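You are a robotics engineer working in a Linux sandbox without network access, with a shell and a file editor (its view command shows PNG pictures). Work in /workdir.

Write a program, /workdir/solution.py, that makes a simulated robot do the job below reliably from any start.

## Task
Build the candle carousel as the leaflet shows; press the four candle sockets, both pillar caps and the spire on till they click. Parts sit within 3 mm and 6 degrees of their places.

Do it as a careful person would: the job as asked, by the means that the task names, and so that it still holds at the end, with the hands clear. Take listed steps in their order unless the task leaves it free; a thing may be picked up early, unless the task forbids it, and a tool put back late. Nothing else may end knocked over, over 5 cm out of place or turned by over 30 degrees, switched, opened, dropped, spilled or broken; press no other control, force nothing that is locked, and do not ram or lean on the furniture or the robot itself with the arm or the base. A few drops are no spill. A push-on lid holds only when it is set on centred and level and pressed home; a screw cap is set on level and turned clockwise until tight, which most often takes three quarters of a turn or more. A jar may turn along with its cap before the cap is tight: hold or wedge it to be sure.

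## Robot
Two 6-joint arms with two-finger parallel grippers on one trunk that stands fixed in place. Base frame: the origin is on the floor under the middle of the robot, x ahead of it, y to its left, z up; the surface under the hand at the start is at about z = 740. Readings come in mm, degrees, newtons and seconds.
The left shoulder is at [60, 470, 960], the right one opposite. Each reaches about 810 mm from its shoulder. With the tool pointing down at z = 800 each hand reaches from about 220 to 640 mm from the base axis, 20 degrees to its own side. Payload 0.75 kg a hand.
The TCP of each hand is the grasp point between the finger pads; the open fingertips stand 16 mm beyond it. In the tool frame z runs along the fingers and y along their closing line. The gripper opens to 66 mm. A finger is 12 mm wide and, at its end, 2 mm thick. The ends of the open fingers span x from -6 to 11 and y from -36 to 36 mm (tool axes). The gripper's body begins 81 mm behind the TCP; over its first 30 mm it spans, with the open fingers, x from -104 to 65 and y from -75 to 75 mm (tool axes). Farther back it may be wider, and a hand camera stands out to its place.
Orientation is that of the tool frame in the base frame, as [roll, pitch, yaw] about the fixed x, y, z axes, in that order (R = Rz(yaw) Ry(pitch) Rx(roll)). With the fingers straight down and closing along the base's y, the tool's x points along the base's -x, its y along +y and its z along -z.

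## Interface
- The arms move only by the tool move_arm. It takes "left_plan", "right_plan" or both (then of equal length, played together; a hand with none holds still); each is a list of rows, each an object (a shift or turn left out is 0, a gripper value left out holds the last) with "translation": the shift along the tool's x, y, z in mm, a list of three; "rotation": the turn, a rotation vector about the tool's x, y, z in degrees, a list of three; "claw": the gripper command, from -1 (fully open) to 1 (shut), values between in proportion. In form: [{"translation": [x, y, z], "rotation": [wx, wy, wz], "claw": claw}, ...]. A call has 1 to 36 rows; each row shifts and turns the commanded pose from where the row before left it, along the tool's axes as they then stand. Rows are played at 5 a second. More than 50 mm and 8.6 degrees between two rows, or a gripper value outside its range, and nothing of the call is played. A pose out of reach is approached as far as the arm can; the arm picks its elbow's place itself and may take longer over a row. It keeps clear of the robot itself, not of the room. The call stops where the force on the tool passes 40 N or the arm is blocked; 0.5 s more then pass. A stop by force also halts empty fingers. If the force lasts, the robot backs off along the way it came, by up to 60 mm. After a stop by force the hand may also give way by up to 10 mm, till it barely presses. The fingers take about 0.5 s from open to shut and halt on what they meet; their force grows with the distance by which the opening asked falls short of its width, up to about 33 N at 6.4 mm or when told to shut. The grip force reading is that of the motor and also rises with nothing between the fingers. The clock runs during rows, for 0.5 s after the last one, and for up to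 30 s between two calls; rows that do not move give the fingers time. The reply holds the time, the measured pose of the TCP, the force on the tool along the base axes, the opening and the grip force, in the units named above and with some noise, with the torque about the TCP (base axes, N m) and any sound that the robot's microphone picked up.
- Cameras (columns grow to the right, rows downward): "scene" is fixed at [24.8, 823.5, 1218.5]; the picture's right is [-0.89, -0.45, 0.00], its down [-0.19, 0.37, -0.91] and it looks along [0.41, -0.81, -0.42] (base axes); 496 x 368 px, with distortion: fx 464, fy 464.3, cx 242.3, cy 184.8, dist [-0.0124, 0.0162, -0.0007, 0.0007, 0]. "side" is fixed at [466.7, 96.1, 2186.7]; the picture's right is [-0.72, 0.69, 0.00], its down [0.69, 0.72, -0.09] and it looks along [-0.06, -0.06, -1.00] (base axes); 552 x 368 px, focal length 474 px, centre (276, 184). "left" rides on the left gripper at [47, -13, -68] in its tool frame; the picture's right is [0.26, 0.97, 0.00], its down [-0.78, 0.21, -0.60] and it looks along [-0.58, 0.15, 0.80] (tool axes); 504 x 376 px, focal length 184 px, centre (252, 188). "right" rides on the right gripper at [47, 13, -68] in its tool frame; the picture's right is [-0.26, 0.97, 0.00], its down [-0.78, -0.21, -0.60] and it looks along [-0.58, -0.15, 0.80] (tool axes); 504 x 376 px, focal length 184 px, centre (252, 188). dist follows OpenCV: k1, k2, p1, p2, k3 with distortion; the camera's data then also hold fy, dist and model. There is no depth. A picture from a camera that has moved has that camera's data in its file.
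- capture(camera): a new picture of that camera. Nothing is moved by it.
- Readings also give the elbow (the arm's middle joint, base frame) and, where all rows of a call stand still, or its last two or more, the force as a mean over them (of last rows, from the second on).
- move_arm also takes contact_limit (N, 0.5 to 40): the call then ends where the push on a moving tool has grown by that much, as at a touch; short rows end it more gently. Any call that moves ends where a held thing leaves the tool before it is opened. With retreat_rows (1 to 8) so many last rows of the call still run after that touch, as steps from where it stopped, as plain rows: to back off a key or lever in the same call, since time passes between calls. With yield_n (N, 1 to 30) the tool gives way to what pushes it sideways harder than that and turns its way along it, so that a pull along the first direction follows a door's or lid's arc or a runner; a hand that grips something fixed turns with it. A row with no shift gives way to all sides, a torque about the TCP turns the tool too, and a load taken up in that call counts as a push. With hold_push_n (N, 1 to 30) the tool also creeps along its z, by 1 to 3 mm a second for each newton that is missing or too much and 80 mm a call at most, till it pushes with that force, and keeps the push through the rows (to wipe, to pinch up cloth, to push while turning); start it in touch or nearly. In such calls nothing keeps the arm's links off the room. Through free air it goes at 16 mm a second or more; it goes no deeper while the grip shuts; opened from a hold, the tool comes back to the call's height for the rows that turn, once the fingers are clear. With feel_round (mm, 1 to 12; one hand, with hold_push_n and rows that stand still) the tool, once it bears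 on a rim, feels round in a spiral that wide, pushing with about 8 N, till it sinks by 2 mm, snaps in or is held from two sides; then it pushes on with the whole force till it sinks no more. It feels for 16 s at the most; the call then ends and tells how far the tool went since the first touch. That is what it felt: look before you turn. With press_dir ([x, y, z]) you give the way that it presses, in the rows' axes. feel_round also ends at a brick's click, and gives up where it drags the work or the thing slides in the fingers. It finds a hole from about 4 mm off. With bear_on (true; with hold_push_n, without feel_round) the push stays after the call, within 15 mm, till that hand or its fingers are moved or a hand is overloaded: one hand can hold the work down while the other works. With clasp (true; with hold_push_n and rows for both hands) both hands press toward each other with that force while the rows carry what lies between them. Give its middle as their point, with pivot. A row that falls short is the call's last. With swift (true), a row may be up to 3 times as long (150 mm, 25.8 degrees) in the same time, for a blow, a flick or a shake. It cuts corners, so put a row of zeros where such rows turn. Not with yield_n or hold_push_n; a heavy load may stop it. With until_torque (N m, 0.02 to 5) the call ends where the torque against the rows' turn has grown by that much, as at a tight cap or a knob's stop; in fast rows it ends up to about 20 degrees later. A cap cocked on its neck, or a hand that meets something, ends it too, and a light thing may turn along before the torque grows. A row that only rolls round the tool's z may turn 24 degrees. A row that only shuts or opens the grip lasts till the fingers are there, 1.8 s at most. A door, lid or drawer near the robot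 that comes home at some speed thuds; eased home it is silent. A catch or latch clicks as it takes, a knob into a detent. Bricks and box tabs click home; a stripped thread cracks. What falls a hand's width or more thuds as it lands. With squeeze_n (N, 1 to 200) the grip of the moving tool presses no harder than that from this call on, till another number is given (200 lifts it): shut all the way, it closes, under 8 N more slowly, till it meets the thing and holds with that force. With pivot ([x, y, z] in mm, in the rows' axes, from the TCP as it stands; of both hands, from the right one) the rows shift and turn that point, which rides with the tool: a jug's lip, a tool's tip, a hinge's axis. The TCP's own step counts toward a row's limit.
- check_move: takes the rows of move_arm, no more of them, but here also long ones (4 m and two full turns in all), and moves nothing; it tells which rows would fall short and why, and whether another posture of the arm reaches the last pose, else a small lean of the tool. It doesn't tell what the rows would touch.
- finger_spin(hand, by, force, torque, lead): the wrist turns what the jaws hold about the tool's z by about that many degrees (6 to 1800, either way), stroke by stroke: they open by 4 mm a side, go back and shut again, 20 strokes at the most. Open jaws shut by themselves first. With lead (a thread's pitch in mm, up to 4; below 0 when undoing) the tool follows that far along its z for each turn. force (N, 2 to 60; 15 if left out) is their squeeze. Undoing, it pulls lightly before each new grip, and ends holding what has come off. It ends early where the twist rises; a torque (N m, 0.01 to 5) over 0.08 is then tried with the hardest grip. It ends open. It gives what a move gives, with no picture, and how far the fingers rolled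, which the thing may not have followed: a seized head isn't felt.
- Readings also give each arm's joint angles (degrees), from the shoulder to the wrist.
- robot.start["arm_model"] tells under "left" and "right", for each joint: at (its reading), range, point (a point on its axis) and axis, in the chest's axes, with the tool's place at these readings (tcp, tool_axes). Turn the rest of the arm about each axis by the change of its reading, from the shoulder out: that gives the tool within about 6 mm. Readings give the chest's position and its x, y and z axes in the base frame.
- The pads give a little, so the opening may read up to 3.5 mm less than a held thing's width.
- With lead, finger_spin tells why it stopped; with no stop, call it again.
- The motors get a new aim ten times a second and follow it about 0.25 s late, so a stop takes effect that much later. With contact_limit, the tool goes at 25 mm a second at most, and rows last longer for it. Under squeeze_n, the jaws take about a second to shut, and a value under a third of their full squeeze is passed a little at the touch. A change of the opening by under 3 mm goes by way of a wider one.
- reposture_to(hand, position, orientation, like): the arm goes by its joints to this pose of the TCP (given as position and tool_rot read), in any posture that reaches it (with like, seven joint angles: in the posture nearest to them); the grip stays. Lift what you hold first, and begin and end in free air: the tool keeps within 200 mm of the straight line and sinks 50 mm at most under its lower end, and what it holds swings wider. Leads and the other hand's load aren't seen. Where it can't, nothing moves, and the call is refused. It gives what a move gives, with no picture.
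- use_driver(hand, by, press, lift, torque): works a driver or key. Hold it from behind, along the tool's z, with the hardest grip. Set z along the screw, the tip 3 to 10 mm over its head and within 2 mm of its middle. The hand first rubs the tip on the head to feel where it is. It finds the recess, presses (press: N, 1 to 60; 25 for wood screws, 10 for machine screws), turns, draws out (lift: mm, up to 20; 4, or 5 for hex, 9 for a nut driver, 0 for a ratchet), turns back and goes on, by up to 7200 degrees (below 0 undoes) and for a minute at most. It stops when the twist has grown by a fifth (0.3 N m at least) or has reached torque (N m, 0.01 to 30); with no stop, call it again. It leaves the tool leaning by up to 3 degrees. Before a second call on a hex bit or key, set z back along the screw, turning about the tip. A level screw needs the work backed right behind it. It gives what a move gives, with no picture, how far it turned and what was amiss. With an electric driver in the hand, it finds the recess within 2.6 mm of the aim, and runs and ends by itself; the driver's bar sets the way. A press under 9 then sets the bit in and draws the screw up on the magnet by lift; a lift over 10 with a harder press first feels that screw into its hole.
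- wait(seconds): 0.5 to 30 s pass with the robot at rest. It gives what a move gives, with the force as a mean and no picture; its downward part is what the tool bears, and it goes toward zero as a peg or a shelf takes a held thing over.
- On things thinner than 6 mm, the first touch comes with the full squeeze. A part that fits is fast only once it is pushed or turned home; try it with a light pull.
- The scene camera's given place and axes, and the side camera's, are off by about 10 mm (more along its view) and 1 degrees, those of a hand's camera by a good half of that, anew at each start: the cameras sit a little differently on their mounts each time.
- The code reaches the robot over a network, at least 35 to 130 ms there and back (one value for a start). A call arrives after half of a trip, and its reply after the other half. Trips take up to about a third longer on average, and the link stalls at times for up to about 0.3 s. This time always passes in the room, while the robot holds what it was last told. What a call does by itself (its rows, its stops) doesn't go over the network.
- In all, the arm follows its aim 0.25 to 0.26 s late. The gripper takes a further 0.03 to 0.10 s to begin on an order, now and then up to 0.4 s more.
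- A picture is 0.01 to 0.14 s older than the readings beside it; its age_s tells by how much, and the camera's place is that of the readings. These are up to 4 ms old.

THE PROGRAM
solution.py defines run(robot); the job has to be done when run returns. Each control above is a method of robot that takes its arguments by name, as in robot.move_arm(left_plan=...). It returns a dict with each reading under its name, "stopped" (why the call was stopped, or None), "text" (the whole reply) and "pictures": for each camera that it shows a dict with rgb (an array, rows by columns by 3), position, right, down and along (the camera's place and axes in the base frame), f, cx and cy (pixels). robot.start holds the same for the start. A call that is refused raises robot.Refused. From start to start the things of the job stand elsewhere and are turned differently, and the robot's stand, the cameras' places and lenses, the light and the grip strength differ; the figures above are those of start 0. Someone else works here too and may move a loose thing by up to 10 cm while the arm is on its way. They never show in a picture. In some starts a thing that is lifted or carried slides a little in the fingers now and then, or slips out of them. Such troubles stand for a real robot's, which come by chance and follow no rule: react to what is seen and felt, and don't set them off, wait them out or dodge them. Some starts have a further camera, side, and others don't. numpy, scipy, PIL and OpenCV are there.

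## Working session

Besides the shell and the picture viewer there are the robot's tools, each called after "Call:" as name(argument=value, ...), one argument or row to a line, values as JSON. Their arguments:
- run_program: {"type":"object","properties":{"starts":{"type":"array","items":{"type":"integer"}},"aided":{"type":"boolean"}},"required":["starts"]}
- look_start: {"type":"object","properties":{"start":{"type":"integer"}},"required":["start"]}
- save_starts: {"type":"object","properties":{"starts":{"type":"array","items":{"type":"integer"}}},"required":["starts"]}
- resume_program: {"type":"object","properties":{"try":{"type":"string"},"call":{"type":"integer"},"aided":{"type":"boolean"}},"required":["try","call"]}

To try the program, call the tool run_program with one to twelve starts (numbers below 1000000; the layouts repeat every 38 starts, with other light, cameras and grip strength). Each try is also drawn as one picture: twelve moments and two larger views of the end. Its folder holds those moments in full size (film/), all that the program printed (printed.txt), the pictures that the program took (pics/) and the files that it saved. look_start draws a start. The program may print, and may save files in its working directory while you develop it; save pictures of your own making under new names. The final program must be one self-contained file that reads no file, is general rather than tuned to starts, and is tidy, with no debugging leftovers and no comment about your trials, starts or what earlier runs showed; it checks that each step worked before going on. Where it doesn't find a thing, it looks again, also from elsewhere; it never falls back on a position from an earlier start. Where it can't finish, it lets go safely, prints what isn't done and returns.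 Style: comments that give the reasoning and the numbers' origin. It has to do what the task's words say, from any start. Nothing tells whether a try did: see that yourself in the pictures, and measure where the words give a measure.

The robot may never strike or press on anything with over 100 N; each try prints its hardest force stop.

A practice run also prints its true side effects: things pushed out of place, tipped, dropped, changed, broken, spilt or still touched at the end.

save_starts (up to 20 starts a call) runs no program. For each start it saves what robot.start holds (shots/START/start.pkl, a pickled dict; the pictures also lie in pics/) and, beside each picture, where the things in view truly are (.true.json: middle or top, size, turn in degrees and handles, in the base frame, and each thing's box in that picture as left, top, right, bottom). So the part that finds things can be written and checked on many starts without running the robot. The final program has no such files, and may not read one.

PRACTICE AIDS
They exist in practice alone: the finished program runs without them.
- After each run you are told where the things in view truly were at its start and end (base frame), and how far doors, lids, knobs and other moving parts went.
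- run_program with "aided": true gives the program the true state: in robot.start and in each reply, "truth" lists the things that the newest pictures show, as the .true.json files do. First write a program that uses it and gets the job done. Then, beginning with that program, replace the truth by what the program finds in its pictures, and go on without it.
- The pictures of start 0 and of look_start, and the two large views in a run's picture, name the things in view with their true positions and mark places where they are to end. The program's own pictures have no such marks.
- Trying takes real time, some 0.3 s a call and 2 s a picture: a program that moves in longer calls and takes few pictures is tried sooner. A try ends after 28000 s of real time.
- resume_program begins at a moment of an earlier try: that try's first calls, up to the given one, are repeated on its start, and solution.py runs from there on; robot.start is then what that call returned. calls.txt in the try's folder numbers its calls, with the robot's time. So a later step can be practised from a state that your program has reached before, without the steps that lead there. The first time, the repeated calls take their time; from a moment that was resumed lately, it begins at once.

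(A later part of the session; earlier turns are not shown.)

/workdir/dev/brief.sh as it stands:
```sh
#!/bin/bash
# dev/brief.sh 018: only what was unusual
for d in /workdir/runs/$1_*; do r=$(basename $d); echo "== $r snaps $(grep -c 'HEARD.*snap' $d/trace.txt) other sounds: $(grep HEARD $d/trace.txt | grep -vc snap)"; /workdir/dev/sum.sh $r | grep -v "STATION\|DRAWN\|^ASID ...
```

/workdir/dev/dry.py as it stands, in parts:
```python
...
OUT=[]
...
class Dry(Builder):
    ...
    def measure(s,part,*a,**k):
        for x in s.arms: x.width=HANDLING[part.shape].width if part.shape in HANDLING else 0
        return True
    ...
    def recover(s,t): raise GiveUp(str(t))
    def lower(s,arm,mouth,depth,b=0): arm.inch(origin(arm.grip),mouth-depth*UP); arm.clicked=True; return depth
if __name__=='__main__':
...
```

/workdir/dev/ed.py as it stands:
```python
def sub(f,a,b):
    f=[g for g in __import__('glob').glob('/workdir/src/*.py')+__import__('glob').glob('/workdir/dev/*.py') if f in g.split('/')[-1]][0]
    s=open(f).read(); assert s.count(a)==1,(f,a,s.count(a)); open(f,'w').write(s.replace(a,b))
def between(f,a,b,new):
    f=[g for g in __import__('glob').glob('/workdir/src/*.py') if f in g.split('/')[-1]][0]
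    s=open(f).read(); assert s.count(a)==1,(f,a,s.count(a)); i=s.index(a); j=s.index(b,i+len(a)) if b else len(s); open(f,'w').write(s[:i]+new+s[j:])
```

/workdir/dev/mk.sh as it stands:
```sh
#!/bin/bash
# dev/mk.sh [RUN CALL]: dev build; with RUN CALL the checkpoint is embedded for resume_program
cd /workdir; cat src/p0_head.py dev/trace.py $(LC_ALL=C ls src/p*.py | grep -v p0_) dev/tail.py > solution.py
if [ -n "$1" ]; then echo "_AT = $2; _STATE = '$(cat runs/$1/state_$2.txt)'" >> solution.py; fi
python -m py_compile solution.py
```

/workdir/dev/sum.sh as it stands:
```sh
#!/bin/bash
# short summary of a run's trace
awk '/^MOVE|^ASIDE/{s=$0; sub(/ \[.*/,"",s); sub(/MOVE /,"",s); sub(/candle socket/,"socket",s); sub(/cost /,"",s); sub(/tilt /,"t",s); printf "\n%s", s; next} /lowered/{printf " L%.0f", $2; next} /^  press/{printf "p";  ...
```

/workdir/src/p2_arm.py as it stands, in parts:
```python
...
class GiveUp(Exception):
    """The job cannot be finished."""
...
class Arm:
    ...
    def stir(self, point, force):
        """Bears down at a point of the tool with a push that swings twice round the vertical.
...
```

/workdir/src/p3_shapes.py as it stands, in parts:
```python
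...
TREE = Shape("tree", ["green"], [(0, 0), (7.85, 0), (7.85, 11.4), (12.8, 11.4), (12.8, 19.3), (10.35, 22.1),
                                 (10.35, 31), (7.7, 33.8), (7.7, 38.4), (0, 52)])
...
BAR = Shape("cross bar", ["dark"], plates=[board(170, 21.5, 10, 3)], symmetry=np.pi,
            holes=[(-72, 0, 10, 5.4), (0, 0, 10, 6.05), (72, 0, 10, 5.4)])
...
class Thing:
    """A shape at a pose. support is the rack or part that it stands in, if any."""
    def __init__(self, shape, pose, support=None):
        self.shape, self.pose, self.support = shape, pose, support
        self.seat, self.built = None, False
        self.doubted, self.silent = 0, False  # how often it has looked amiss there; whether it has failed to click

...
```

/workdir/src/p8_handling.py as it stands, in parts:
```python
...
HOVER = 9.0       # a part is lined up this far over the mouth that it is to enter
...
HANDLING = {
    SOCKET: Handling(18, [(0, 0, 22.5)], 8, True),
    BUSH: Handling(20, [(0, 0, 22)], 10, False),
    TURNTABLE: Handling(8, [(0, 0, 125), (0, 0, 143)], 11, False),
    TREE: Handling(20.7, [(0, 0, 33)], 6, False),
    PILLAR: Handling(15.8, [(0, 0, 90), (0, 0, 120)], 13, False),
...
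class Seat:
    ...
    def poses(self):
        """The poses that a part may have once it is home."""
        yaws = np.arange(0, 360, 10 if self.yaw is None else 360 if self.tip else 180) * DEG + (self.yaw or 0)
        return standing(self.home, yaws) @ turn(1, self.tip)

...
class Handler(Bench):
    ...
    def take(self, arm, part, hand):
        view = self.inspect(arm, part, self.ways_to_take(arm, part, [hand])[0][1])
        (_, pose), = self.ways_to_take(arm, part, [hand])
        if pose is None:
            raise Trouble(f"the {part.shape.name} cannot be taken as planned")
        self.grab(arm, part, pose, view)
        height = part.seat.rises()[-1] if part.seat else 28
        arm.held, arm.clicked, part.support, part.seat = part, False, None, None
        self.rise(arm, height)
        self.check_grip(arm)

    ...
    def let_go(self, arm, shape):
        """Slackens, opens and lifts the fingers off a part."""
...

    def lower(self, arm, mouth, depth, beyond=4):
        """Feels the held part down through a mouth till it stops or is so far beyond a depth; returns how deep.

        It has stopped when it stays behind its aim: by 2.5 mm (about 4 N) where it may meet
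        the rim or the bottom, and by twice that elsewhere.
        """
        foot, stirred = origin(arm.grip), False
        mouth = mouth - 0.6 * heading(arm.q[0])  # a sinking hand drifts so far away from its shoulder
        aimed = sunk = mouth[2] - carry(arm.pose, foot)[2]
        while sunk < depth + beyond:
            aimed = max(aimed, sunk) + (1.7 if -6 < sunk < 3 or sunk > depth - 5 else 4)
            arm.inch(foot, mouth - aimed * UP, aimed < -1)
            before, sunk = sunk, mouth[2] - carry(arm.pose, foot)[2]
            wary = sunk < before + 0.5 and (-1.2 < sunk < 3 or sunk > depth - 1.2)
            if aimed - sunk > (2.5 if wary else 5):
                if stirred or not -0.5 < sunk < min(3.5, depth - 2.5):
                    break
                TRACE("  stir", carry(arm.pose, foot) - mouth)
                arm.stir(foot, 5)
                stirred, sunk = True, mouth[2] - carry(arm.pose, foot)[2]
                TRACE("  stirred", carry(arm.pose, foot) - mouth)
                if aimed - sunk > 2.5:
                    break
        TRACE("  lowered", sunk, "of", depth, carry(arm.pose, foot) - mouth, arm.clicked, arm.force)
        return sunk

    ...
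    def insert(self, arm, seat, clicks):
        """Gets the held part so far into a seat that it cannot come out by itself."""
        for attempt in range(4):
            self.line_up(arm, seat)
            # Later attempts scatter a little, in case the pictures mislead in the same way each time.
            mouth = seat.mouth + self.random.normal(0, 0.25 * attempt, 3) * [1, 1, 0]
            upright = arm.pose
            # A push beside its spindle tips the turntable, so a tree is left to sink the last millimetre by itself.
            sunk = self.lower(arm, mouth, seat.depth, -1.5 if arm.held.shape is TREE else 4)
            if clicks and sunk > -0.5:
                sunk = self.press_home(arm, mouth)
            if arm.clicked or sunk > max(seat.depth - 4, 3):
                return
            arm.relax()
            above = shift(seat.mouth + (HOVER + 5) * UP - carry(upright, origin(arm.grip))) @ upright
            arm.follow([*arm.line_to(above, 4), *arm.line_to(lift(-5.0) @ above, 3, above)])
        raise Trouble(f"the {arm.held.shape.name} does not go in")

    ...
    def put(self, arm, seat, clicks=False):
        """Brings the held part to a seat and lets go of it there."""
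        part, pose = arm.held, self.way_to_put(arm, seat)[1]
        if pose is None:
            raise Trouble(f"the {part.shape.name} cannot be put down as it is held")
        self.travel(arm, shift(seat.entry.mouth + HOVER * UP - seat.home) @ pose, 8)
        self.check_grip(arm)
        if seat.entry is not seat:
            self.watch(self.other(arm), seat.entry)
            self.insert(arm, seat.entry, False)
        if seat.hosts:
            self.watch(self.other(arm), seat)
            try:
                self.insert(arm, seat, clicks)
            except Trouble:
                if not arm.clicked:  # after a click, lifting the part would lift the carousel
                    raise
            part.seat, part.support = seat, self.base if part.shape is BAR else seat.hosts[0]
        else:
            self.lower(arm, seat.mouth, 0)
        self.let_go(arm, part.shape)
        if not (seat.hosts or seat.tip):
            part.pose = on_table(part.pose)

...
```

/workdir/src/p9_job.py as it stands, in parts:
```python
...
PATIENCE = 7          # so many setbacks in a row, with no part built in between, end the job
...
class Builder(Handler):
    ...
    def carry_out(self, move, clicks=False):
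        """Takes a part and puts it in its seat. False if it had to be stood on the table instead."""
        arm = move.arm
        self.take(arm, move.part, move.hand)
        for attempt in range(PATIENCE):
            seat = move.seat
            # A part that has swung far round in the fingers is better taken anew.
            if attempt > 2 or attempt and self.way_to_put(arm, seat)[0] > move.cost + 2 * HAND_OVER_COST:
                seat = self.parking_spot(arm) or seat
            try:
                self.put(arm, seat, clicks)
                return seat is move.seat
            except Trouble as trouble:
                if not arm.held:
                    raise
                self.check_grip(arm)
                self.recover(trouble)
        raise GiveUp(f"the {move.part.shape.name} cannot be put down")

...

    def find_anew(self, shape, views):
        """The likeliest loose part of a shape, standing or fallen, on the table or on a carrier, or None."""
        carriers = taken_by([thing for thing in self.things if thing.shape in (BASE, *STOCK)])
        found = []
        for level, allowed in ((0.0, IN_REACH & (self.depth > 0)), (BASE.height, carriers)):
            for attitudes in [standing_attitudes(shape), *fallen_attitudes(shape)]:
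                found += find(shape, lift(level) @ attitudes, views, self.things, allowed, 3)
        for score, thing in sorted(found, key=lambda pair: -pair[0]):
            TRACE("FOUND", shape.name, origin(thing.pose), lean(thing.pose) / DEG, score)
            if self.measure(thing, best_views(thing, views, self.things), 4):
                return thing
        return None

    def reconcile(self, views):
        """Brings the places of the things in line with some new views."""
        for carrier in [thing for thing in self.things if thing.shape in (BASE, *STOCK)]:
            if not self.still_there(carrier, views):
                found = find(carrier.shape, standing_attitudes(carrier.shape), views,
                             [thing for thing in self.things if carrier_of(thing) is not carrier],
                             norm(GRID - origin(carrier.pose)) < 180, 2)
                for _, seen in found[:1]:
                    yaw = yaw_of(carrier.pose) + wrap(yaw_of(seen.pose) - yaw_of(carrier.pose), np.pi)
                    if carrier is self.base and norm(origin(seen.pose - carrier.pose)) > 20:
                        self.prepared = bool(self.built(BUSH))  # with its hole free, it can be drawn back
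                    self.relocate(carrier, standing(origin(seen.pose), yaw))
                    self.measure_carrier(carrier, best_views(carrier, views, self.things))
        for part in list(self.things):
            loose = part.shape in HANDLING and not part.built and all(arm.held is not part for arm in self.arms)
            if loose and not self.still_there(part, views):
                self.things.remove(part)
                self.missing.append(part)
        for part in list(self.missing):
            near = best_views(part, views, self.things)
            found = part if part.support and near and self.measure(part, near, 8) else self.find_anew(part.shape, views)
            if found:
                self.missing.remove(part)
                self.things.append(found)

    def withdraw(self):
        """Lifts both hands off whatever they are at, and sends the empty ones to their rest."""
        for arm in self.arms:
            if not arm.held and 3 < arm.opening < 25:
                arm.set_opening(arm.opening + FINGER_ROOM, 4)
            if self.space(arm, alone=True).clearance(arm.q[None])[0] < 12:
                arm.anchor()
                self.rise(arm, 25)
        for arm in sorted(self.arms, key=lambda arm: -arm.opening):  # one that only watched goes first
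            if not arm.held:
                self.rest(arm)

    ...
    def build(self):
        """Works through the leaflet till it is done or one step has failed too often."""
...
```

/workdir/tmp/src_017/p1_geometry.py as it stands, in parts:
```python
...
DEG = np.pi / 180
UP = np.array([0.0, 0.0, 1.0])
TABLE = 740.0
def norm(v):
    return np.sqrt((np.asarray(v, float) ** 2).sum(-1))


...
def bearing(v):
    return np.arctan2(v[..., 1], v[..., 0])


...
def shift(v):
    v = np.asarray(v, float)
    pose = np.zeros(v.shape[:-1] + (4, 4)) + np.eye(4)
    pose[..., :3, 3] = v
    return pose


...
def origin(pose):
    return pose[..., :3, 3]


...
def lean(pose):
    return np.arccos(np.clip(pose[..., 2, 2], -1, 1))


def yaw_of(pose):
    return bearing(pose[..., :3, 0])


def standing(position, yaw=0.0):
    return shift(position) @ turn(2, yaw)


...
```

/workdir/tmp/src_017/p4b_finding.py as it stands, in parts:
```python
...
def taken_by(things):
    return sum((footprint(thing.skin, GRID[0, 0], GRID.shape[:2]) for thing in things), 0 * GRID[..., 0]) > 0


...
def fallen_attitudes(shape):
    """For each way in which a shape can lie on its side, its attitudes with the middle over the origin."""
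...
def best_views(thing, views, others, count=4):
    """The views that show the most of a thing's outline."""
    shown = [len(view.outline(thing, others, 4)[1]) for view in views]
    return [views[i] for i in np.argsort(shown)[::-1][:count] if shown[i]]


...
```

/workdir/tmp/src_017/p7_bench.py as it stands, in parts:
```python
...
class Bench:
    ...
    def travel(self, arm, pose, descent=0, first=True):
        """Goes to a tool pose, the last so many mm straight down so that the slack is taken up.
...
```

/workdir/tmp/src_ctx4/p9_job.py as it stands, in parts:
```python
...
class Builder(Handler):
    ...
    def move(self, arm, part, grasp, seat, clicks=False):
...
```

```bash
cd /workdir && cat src/p4b_finding.py; sed -n 1,200p dev/synth.py | head -60
```

```text
# ---------------------------------------------------------------------------
# Finding. Colours from many views are laid over each other on a grid of the table.
# Where they match a shape's footprint, the shape's edges are looked for.
# ---------------------------------------------------------------------------
CELL = 4.0
GRID = np.stack(np.meshgrid(np.arange(180, 840, CELL), np.arange(-660, 661, CELL), [TABLE], indexing="ij"), -1)[:, :, 0]
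LEAST_SCORE = 0.24  # a thing that is there scores 0.3 to 0.8, clutter and bare table less
IN_REACH = np.minimum(*(norm((GRID - shoulder(side))[..., :2]) for side in SIDES)) < 800


def from_above(views, colours, height):
    """A map over GRID of how far the views agree on some colours at a height over the table."""
    total, count = np.zeros(GRID.shape[:2]), np.full(GRID.shape[:2], 0.2)
    for view in views:
        pixels = view.project(GRID[view.coverage] + height * UP)
        total[view.coverage] += sample(view.colour_of(colours), pixels)
        count += view.coverage
    return total / count


def footprint(points, corner, size):
    """The cells that the points' hull covers, in a grid of that size whose first cell is at corner."""
    mask = np.zeros(size, np.uint8)
    hull = cv2.convexHull(((points - corner)[:, 1::-1] * 4 / CELL).round().astype(np.int32))
    return cv2.fillConvexPoly(mask, hull, 1, shift=2)


def taken_by(things):
    return sum((footprint(thing.skin, GRID[0, 0], GRID.shape[:2]) for thing in things), 0 * GRID[..., 0]) > 0


def standing_attitudes(shape):
    return turn(2, np.arange(0, 180 if shape in (BAR, *STOCK) else 1, 10) * DEG)


def fallen_attitudes(shape):
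    """For each way in which a shape can lie on its side, its attitudes with the middle over the origin."""
    if shape is BAR:
        return [standing_attitudes(BAR) @ lift(10.75) @ turn(0, np.pi / 2) @ shift(-BAR.middle)]
    side = np.c_[norm(shape.skin[:, :2]), shape.skin[:, 2]].round(1)
    weight = np.r_[0, np.average(side[:, 1], weights=side[:, 0])]
    corners = cv2.approxPolyDP(cv2.convexHull(np.r_[side, side * [-1, 1]].astype(np.float32)), 0.3, True)[:, 0]
    ways = []
    for a, b in zip(corners, np.roll(corners, -1, 0)):
        out, up = unit(b - a)[::-1] * [1, -1]
        if out > 0.1 and -2 < (weight - a) @ unit(b - a) < norm(b - a) + 2:
            pose = lift(a @ [out, up]) @ turn(1, np.arctan2(out, -up))
            ways.append(turn(2, np.arange(0, 360, 10) * DEG) @ shift(carry(pose, shape.middle) * [-1, 0, 0]) @ pose)
    return ways


def candidates(shape, attitudes, views, allowed, count):
    """The poses at which the shape's footprint best matches its colours, with the match (0 to 1)."""
    level = np.percentile(carry(attitudes[0], shape.skin)[:, 2], 60)
    colour = from_above(views, shape.colours, level).astype(np.float32)
    half = int(shape.size / CELL) + 6
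    matches = []
    for attitude in attitudes:
        inner = footprint(carry(attitude, shape.skin), -half * CELL, (2 * half + 1,) * 2)
        outer = cv2.dilate(inner, np.ones((9, 9))) - cv2.dilate(inner, np.ones((3, 3)))
        matches.append(cv2.filter2D(colour, -1, inner / inner.sum() - outer / outer.sum()))
    match, best, found = np.max(matches, 0) * allowed, np.argmax(matches, 0), []
    while len(found) < count and match.max() > 0.08:
        cell = np.unravel_index(match.argmax(), match.shape)
        found.append((shift(GRID[cell]) @ attitudes[best[cell]], match[cell]))
        match[norm(GRID - GRID[cell]) < max(0.6 * shape.size, 20)] = 0
    return found


def best_views(thing, views, others, count=4):
    """The views that show the most of a thing's outline."""
    shown = [len(view.outline(thing, others, 4)[1]) for view in views]
    return [views[i] for i in np.argsort(shown)[::-1][:count] if shown[i]]


def find(shape, attitudes, views, others, allowed, count=5):
    """Things of a shape that the views may show where no other thing is, as (merit, thing), best first."""
    found, level = [], carry(attitudes[0], shape.skin)[:, 2].min()
    taken = taken_by([other for other in others if other.skin[:, 2].max() > TABLE + level + 6])
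    for pose, match in candidates(shape, attitudes, views, allowed & ~taken, count):
        thing = Thing(shape, pose)
        near = best_views(thing, views, others)
        spread = 6 + shape.size / 12
        search(thing, near, others, [spread, spread, 0, 0, 0, 7 * DEG * (len(attitudes) > 1)],
               (shape.symmetry or 0) / 2 * (len(attitudes) == 1), shape.middle)
        score = search(thing, near, others, [2, 2, 1.5, 0, 0, 0], count=60)
        # The search may end on a neighbour's edges: a rack's shaded wall looks like the cross bar.
        core = (thing.skin + thing.middle) / 2
        buried = max([(distance_to(other.solids, core) < -1).mean() for other in others], default=0)
        TRACE("    candidate", shape.name, origin(thing.pose), match, score, len(near), buried)
        if score > LEAST_SCORE and buried < 0.25:
            found.append((score + match, thing))
    found.sort(key=lambda pair: -pair[0])
    return [(merit, thing) for i, (merit, thing) in enumerate(found)
            if all(norm(thing.middle - better.middle) > shape.size for _, better in found[:i])]


def table_depth(views):
    """A map over GRID of how far each cell lies behind the table's front edge."""
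    rise = np.gradient(cv2.GaussianBlur(from_above(views, ["table"], 0), (0, 0), 1), axis=0)
    columns = np.flatnonzero(abs(GRID[0, :, 1]) < 450)
    lines = itertools.product(range(len(GRID) // 2), np.linspace(-0.15, 0.15, 31))
    row, slope = max(lines, key=lambda line: rise[
        (line[0] + line[1] * GRID[0, columns, 1] / CELL).round().astype(int).clip(0), columns].sum())
    return GRID[..., 0] - GRID[row, 0, 0] - slope * GRID[..., 1]

import sys; sys.path.insert(0,'/workdir/dev')
from lab import *
import json
for s in range(38):
    TT={}
    for f in glob.glob(f'/workdir/shots/{s}/pics/*.true.json'):
        for t in json.load(open(f))['things']: TT[t['name'],tuple(t['centre'])]=t
    by=lambda n:[t for t in TT.values() if t['name']==n]
    P=lambda t:np.r_[t['centre'][:2],TABLE]
    try:
        b=by('carousel base')[0]; T=[Thing(BASE,standing(P(b),b['yaw']*DEG))]
        c=by('red candle'); assert len(c)==4
        rack=Thing(CANDLE_RACK,standing(np.mean([P(t) for t in c],0),c[0]['yaw']*DEG)@shift([0,-28,0]))
        t=by('turntable')[0]; r2=Thing(PILLAR_RACK,standing(P(t),t['yaw']*DEG)@shift([-60,0,0]))
        for r in rack,r2: T+=[r]+[Thing(sh,r.pose@sl,r) for sh,sl in STOCK[r.shape]]
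        T[-1].pose=T[-1].pose@turn(2,30*DEG)
        for n,sh in (('spindle bush',BUSH),('wooden tree',TREE),('cross bar',BAR),('carousel fan',FAN)): T+=[Thing(sh,standing(P(t),t['yaw']*DEG)) for t in by(n)]
        for k,t in TT.items():
            if 'cap' in k[0]: T.append(Thing(CAP,standing(P(t))))
            if 'spire' in k[0]: T.append(Thing(SPIRE,standing(P(t))))
    except Exception as e: print(s,'bad',repr(e)); continue
    st=pickle.load(open(f'/workdir/shots/{s}/start.pkl','rb')); A={x:FA(x) for x in SIDES}
    for a in A.values(): a.read(st)
    depth=table_depth([View(A[x],st['pictures'][x],list(A.values())) for x in SIDES])
    rng=np.random.default_rng(s)
    T=[t for t in T if t.shape not in (CAP,SPIRE)]
    if GRID[0,165,0]-depth[0,165]>min(t.skin[:,0].min() for t in T): depth=GRID[...,0]-250
    for n,p,q in pickle.load(open('/workdir/tmp/caps.pkl','rb'))[s]:
        t=Thing(SH[n],shift([*p[:2],TABLE]))
        if not (taken_by([t])&(cv2.dilate(taken_by(T).astype(np.uint8),np.ones((5,5)))>0)).any(): T.append(t)
        else: print('rnd',n,end=' ')
    for sh,n in LOOSE_PARTS.items():
        while sum(t.shape is sh for t in T)<n:
            ok=(depth>30)&(cv2.dilate(taken_by(T).astype(np.uint8),np.ones((21,21)))==0)&(np.minimum(*(norm((GRID-shoulder(x))[...,:2]) for x in SIDES))<660)&(abs(GRID[...,1])<450)
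            T.append(Thing(sh,shift(rng.choice(GRID[ok]))))
    print(s,'edge %.0f'%(GRID[0,165,0]-depth[0,165]),'minx %.0f'%min(t.skin[:,0].min() for t in T),end='; ')
    pickle.dump(([(t.shape.name,t.pose,T.index(t.support) if t.support else None) for t in T],depth),open(f'/workdir/tmp/inv_syn_{s}.pkl','wb'))
```

```bash
cd /workdir && cat > tmp/ed4.py <<'E'
import sys; sys.path.insert(0,'/workdir/dev')
from ed import *
sub('p9','''        self.take(arm, move.part, move.hand)
        for attempt in range(PATIENCE):
''','''        for attempt in range(PATIENCE):
''')
sub('p9','''            try:
                self.put(arm, seat, clicks)
''','''            try:
                if not attempt:
                    self.take(arm, move.part, move.hand)
                self.put(arm, seat, clicks)
''')
sub('p8','''        arm.held, arm.clicked, part.support, part.seat = part, False, None, None
''','''        part.haunts = [(part.pose, part.support, part.seat)] if part.support else []
        arm.held, arm.clicked, part.support, part.seat = part, False, None, None
''')
sub('p8','''        self.travel(arm, shift(seat.entry.mouth + HOVER * UP - seat.home) @ pose, 8)
''','''        if seat.hosts:
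            support = self.base if part.shape is BAR else seat.hosts[0]
            part.haunts.append((standing(seat.home, yaw_of(pose @ arm.grip)), support, seat))
        self.travel(arm, shift(seat.entry.mouth + HOVER * UP - seat.home) @ pose, 8)
''')
sub('p8',"            part.seat, part.support = seat, self.base if part.shape is BAR else seat.hosts[0]\n","            _, part.support, part.seat = part.haunts[-1]\n")
sub('p8','''        self.let_go(arm, part.shape)
        if not (seat.hosts or seat.tip):''','''        part.haunts = []
        self.let_go(arm, part.shape)
        if not (seat.hosts or seat.tip):''')
sub('p3',"        self.doubted, self.silent = 0, False  # how often it has looked amiss there; whether it has failed to click",
"""        self.doubted = 0     # how often it has looked amiss in its seat
        self.silent = False  # whether it has once failed to click
        self.haunts = []     # (pose, support, seat) for each hole that it may have slipped into""")
between('p9',"        for part in list(self.missing):\n","    def withdraw(",'''        for part in list(self.missing):
            found = self.find_in_hole(part, views) or self.find_anew(part.shape, views)
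            if found:
                self.missing.remove(part)
                self.things.append(found)

''')
sub('p9',"    def find_anew(self, shape, views):",'''    def find_in_hole(self, part, views):
        """The part, if it stands in the hole that it was in or was on its way to; else None."""
        for pose, support, seat in [(part.pose, part.support, part.seat)] if part.support else part.haunts:
            probe = Thing(part.shape, pose, support)
            near = best_views(probe, views, self.things)
            if near and norm(origin(pose - part.pose)[:2]) < 60 and self.measure(probe, near, 6):
                part.pose, part.support, part.seat = probe.pose, support, seat
                return part
        return None

    def find_anew(self, shape, views):''')
E
python tmp/ed4.py; cat > dev/fall.py <<'E'
"""plan-only: a part lies on its side somewhere when its step begins"""
import sys; sys.path.insert(0,'/workdir/dev')
from dry import *
import dry
class Fall(Dry):
    def advance(s,shape,seats):
        if shape is s.victim and not s.fell:
            s.fell=True; OUT.clear(); rng=s.rng
            part=[t for t in s.things if t.shape is shape and not t.built][0]; rest=[t for t in s.things if t is not part]
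            W=fallen_attitudes(shape); taken=taken_by(rest); p0=origin(part.pose)
            for _ in range(500):
                w=rng.integers(len(W)); a=W[w][rng.integers(len(W[w]))]; c=p0+rng.uniform()**2*(origin(s.base.pose)-p0)+rng.normal(0,45,3); c[2]=TABLE
                part.pose=shift(c)@a; part.support=None
                if not (taken_by([part])&(taken|(s.depth<10))).any(): break
            OUT.append('at(%.0f,%.0f) lean%.0f dir%.0f'%(*c[:2],lean(part.pose)/DEG,bearing(part.pose[:3,2])/DEG)); s.part=part
        if s.fell and s.part.built: raise GiveUp('OK')
        if not s.fell:
            part=[t for t in s.things if t.shape is shape and not t.built][0]; part.pose=seats[0].poses()[0]; part.seat=seats[0]; part.support=s.base if shape is BAR else seats[0].hosts[0]; part.built=True
        else: Dry.advance(s,shape,seats)
    def check_grip(s,arm): arm.held.pose=arm.pose@arm.grip
for name in sys.argv[1].split(','):
  for k in range(int(sys.argv[2]),int(sys.argv[3])):
    t=time.time(); d=Fall('syn_%d'%(k*7%38)); d.victim=globals()[name]; d.fell=False; d.rng=np.random.default_rng(k)
    try: d.build(); OUT.append('OK')
    except (Trouble,GiveUp) as e: OUT.append(str(e))
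    print(name,k,' '.join(OUT),'| %.0fs'%(time.time()-t),flush=True)
E
python -c "
import sys; sys.path.insert(0,'dev')
from lab import *
for s in HANDLING: print(s.name,[round(lean(w[0])/DEG) for w in fallen_attitudes(s)])"
(timeout 550 python dev/fall.py SOCKET,BUSH,TURNTABLE,TREE 0 5 > tmp/o1.txt 2>&1 & timeout 550 python dev/fall.py PILLAR,CANDLE,CAP,SPIRE 0 5 > tmp/o2.txt 2>&1; wait); cat tmp/o1.txt tmp/o2.txt | cut -c1-170
```

```text
candle socket [48, 107]
bush [45, 90]
turntable [19, 105]
tree [90, 102]
pillar [90]
candle [90]
cross bar [90]
pillar cap [139, 167, 90, 108]
fan [88]
spire [90, 111]
SOCKET 0 at(393,211) lean107 dir-40 socL5~ socL18~ socR2 OK | 6s
SOCKET 1 at(418,251) lean107 dir180 socL45~ socL3 OK | 5s
SOCKET 2 at(419,174) lean48 dir0 socL3 OK | 3s
SOCKET 3 at(422,247) lean48 dir-70 socL2 OK | 4s
SOCKET 4 at(410,263) lean107 dir-30 socL41~ socL17~ socR3 OK | 6s
BUSH 0 at(326,-267) lean90 dir-140 a bush is out of reach | 2s
BUSH 1 at(507,-242) lean45 dir160 busR3 OK | 3s
BUSH 2 at(323,-491) lean90 dir90 busR8 OK | 5s
BUSH 3 at(542,250) lean90 dir30 busL7~ busL6~ busL2 OK | 9s
BUSH 4 at(519,-73) lean90 dir-30 busR20~ busR5 OK | 5s
TURNTABLE 0 at(448,-159) lean19 dir-140 turR3 gap1 OK | 3s
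TURNTABLE 1 at(510,-242) lean105 dir80 turR11 OK | 5s
TURNTABLE 2 at(617,-245) lean105 dir-110 turR8 OK | 4s
TURNTABLE 3 at(430,-152) lean19 dir-150 turR2 gap2 OK | 4s
TURNTABLE 4 at(434,-174) lean19 dir180 turR2 gap1 OK | 3s
TREE 0 at(167,38) lean90 dir-70 a tree is out of reach | 2s
TREE 1 at(526,-381) lean90 dir160 treR5 OK | 3s
TREE 2 at(521,-506) lean102 dir90 treR5 OK | 3s
TREE 3 at(408,-193) lean102 dir30 treR10 OK | 6s
TREE 4 at(272,87) lean90 dir170 treL15~ gap1 treL4 OK | 5s
PILLAR 0 at(533,-54) lean90 dir20 pilR18~ pilR4 OK | 5s
PILLAR 1 at(541,-53) lean90 dir30 a pillar is out of reach | 3s
PILLAR 2 at(646,-139) lean90 dir100 a pillar is out of reach | 2s
PILLAR 3 at(433,-144) lean90 dir30 pilR14 OK | 7s
PILLAR 4 at(516,-89) lean90 dir-170 pilR15~ gap1 pilR4 OK | 6s
CANDLE 0 at(427,223) lean90 dir100 canL7~ canR6 canL5 OK | 7s
CANDLE 1 at(490,187) lean90 dir30 canL41~ canR4 OK | 6s
CANDLE 2 at(294,408) lean90 dir-160 a candle is out of reach | 2s
CANDLE 3 at(396,233) lean90 dir40 canL21~ gap-5 canR3 OK | 8s
CANDLE 4 at(510,-72) lean90 dir-170 a candle is out of reach | 2s
CAP 0 at(444,-98) lean108 dir-140 a pillar cap is out of reach | 2s
CAP 1 at(359,-45) lean108 dir-90 capR10 OK | 6s
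CAP 2 at(416,-386) lean108 dir90 capR7 gap3 OK | 5s
CAP 3 at(380,-244) lean108 dir30 capR6~ capR11 gap-6 OK | 10s
CAP 4 at(272,21) lean167 dir170 a pillar cap is out of reach | 1s
SPIRE 0 at(444,-383) lean111 dir-140 spiR8 gap-7 OK | 6s
SPIRE 1 at(493,-98) lean111 dir150 a spire is out of reach | 2s
SPIRE 2 at(336,-397) lean111 dir90 spiR6 gap-9 OK | 3s
SPIRE 3 at(580,-101) lean111 dir30 a spire is out of reach | 3s
SPIRE 4 at(634,-73) lean111 dir-30 a spire is out of reach | 1s
```

```bash
cd /workdir && cat > tmp/ed5.py <<'E'
import sys; sys.path.insert(0,'/workdir/dev')
from ed import *
between('p8',"    def lower(self, arm, mouth, depth, beyond=4):","        foot, stirred =",'''    def lower(self, arm, mouth, depth, gently=False):
        """Feels the held part down through a mouth till it stops. Returns how far it has sunk.

        It has stopped when it stays behind its aim: by 2.5 mm (about 4 N) where it may meet
        the rim or the bottom, and by twice that elsewhere. Gently lowered, it is left to
        sink the last millimetre by itself.
        """
''')
sub('p8',"while sunk < depth + beyond:","while sunk < (depth - 1.5 if gently else depth + 4):")
sub('p8',"arm.stir(foot, 5)","arm.stir(foot, 2 if gently else 5)")
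sub('p8',"""            # A push beside its spindle tips the turntable, so a tree is left to sink the last millimetre by itself.
            sunk = self.lower(arm, mouth, seat.depth, -1.5 if arm.held.shape is TREE else 4)
""","""            # A push on a tree would tip the turntable and leave the tree askew.
            sunk = self.lower(arm, mouth, seat.depth, gently=arm.held.shape is TREE)
""")
sub('dry',"depth,b=0):","depth,gently=0):")
E
python tmp/ed5.py && dev/mk.sh && python dev/dry.py syn_22 | cut -c1-250
```

```text
22 (524,35)->(444,4) y-99 socL5 socL3 socL4 socL3 busR3 turR1 treL4 treR4 treR5 pilR5 pilR1 canR8 canL5 canL3 canL2 barR5 capL3 capR2 fanL2 spiR3 | cpu 19 rows 912s
```

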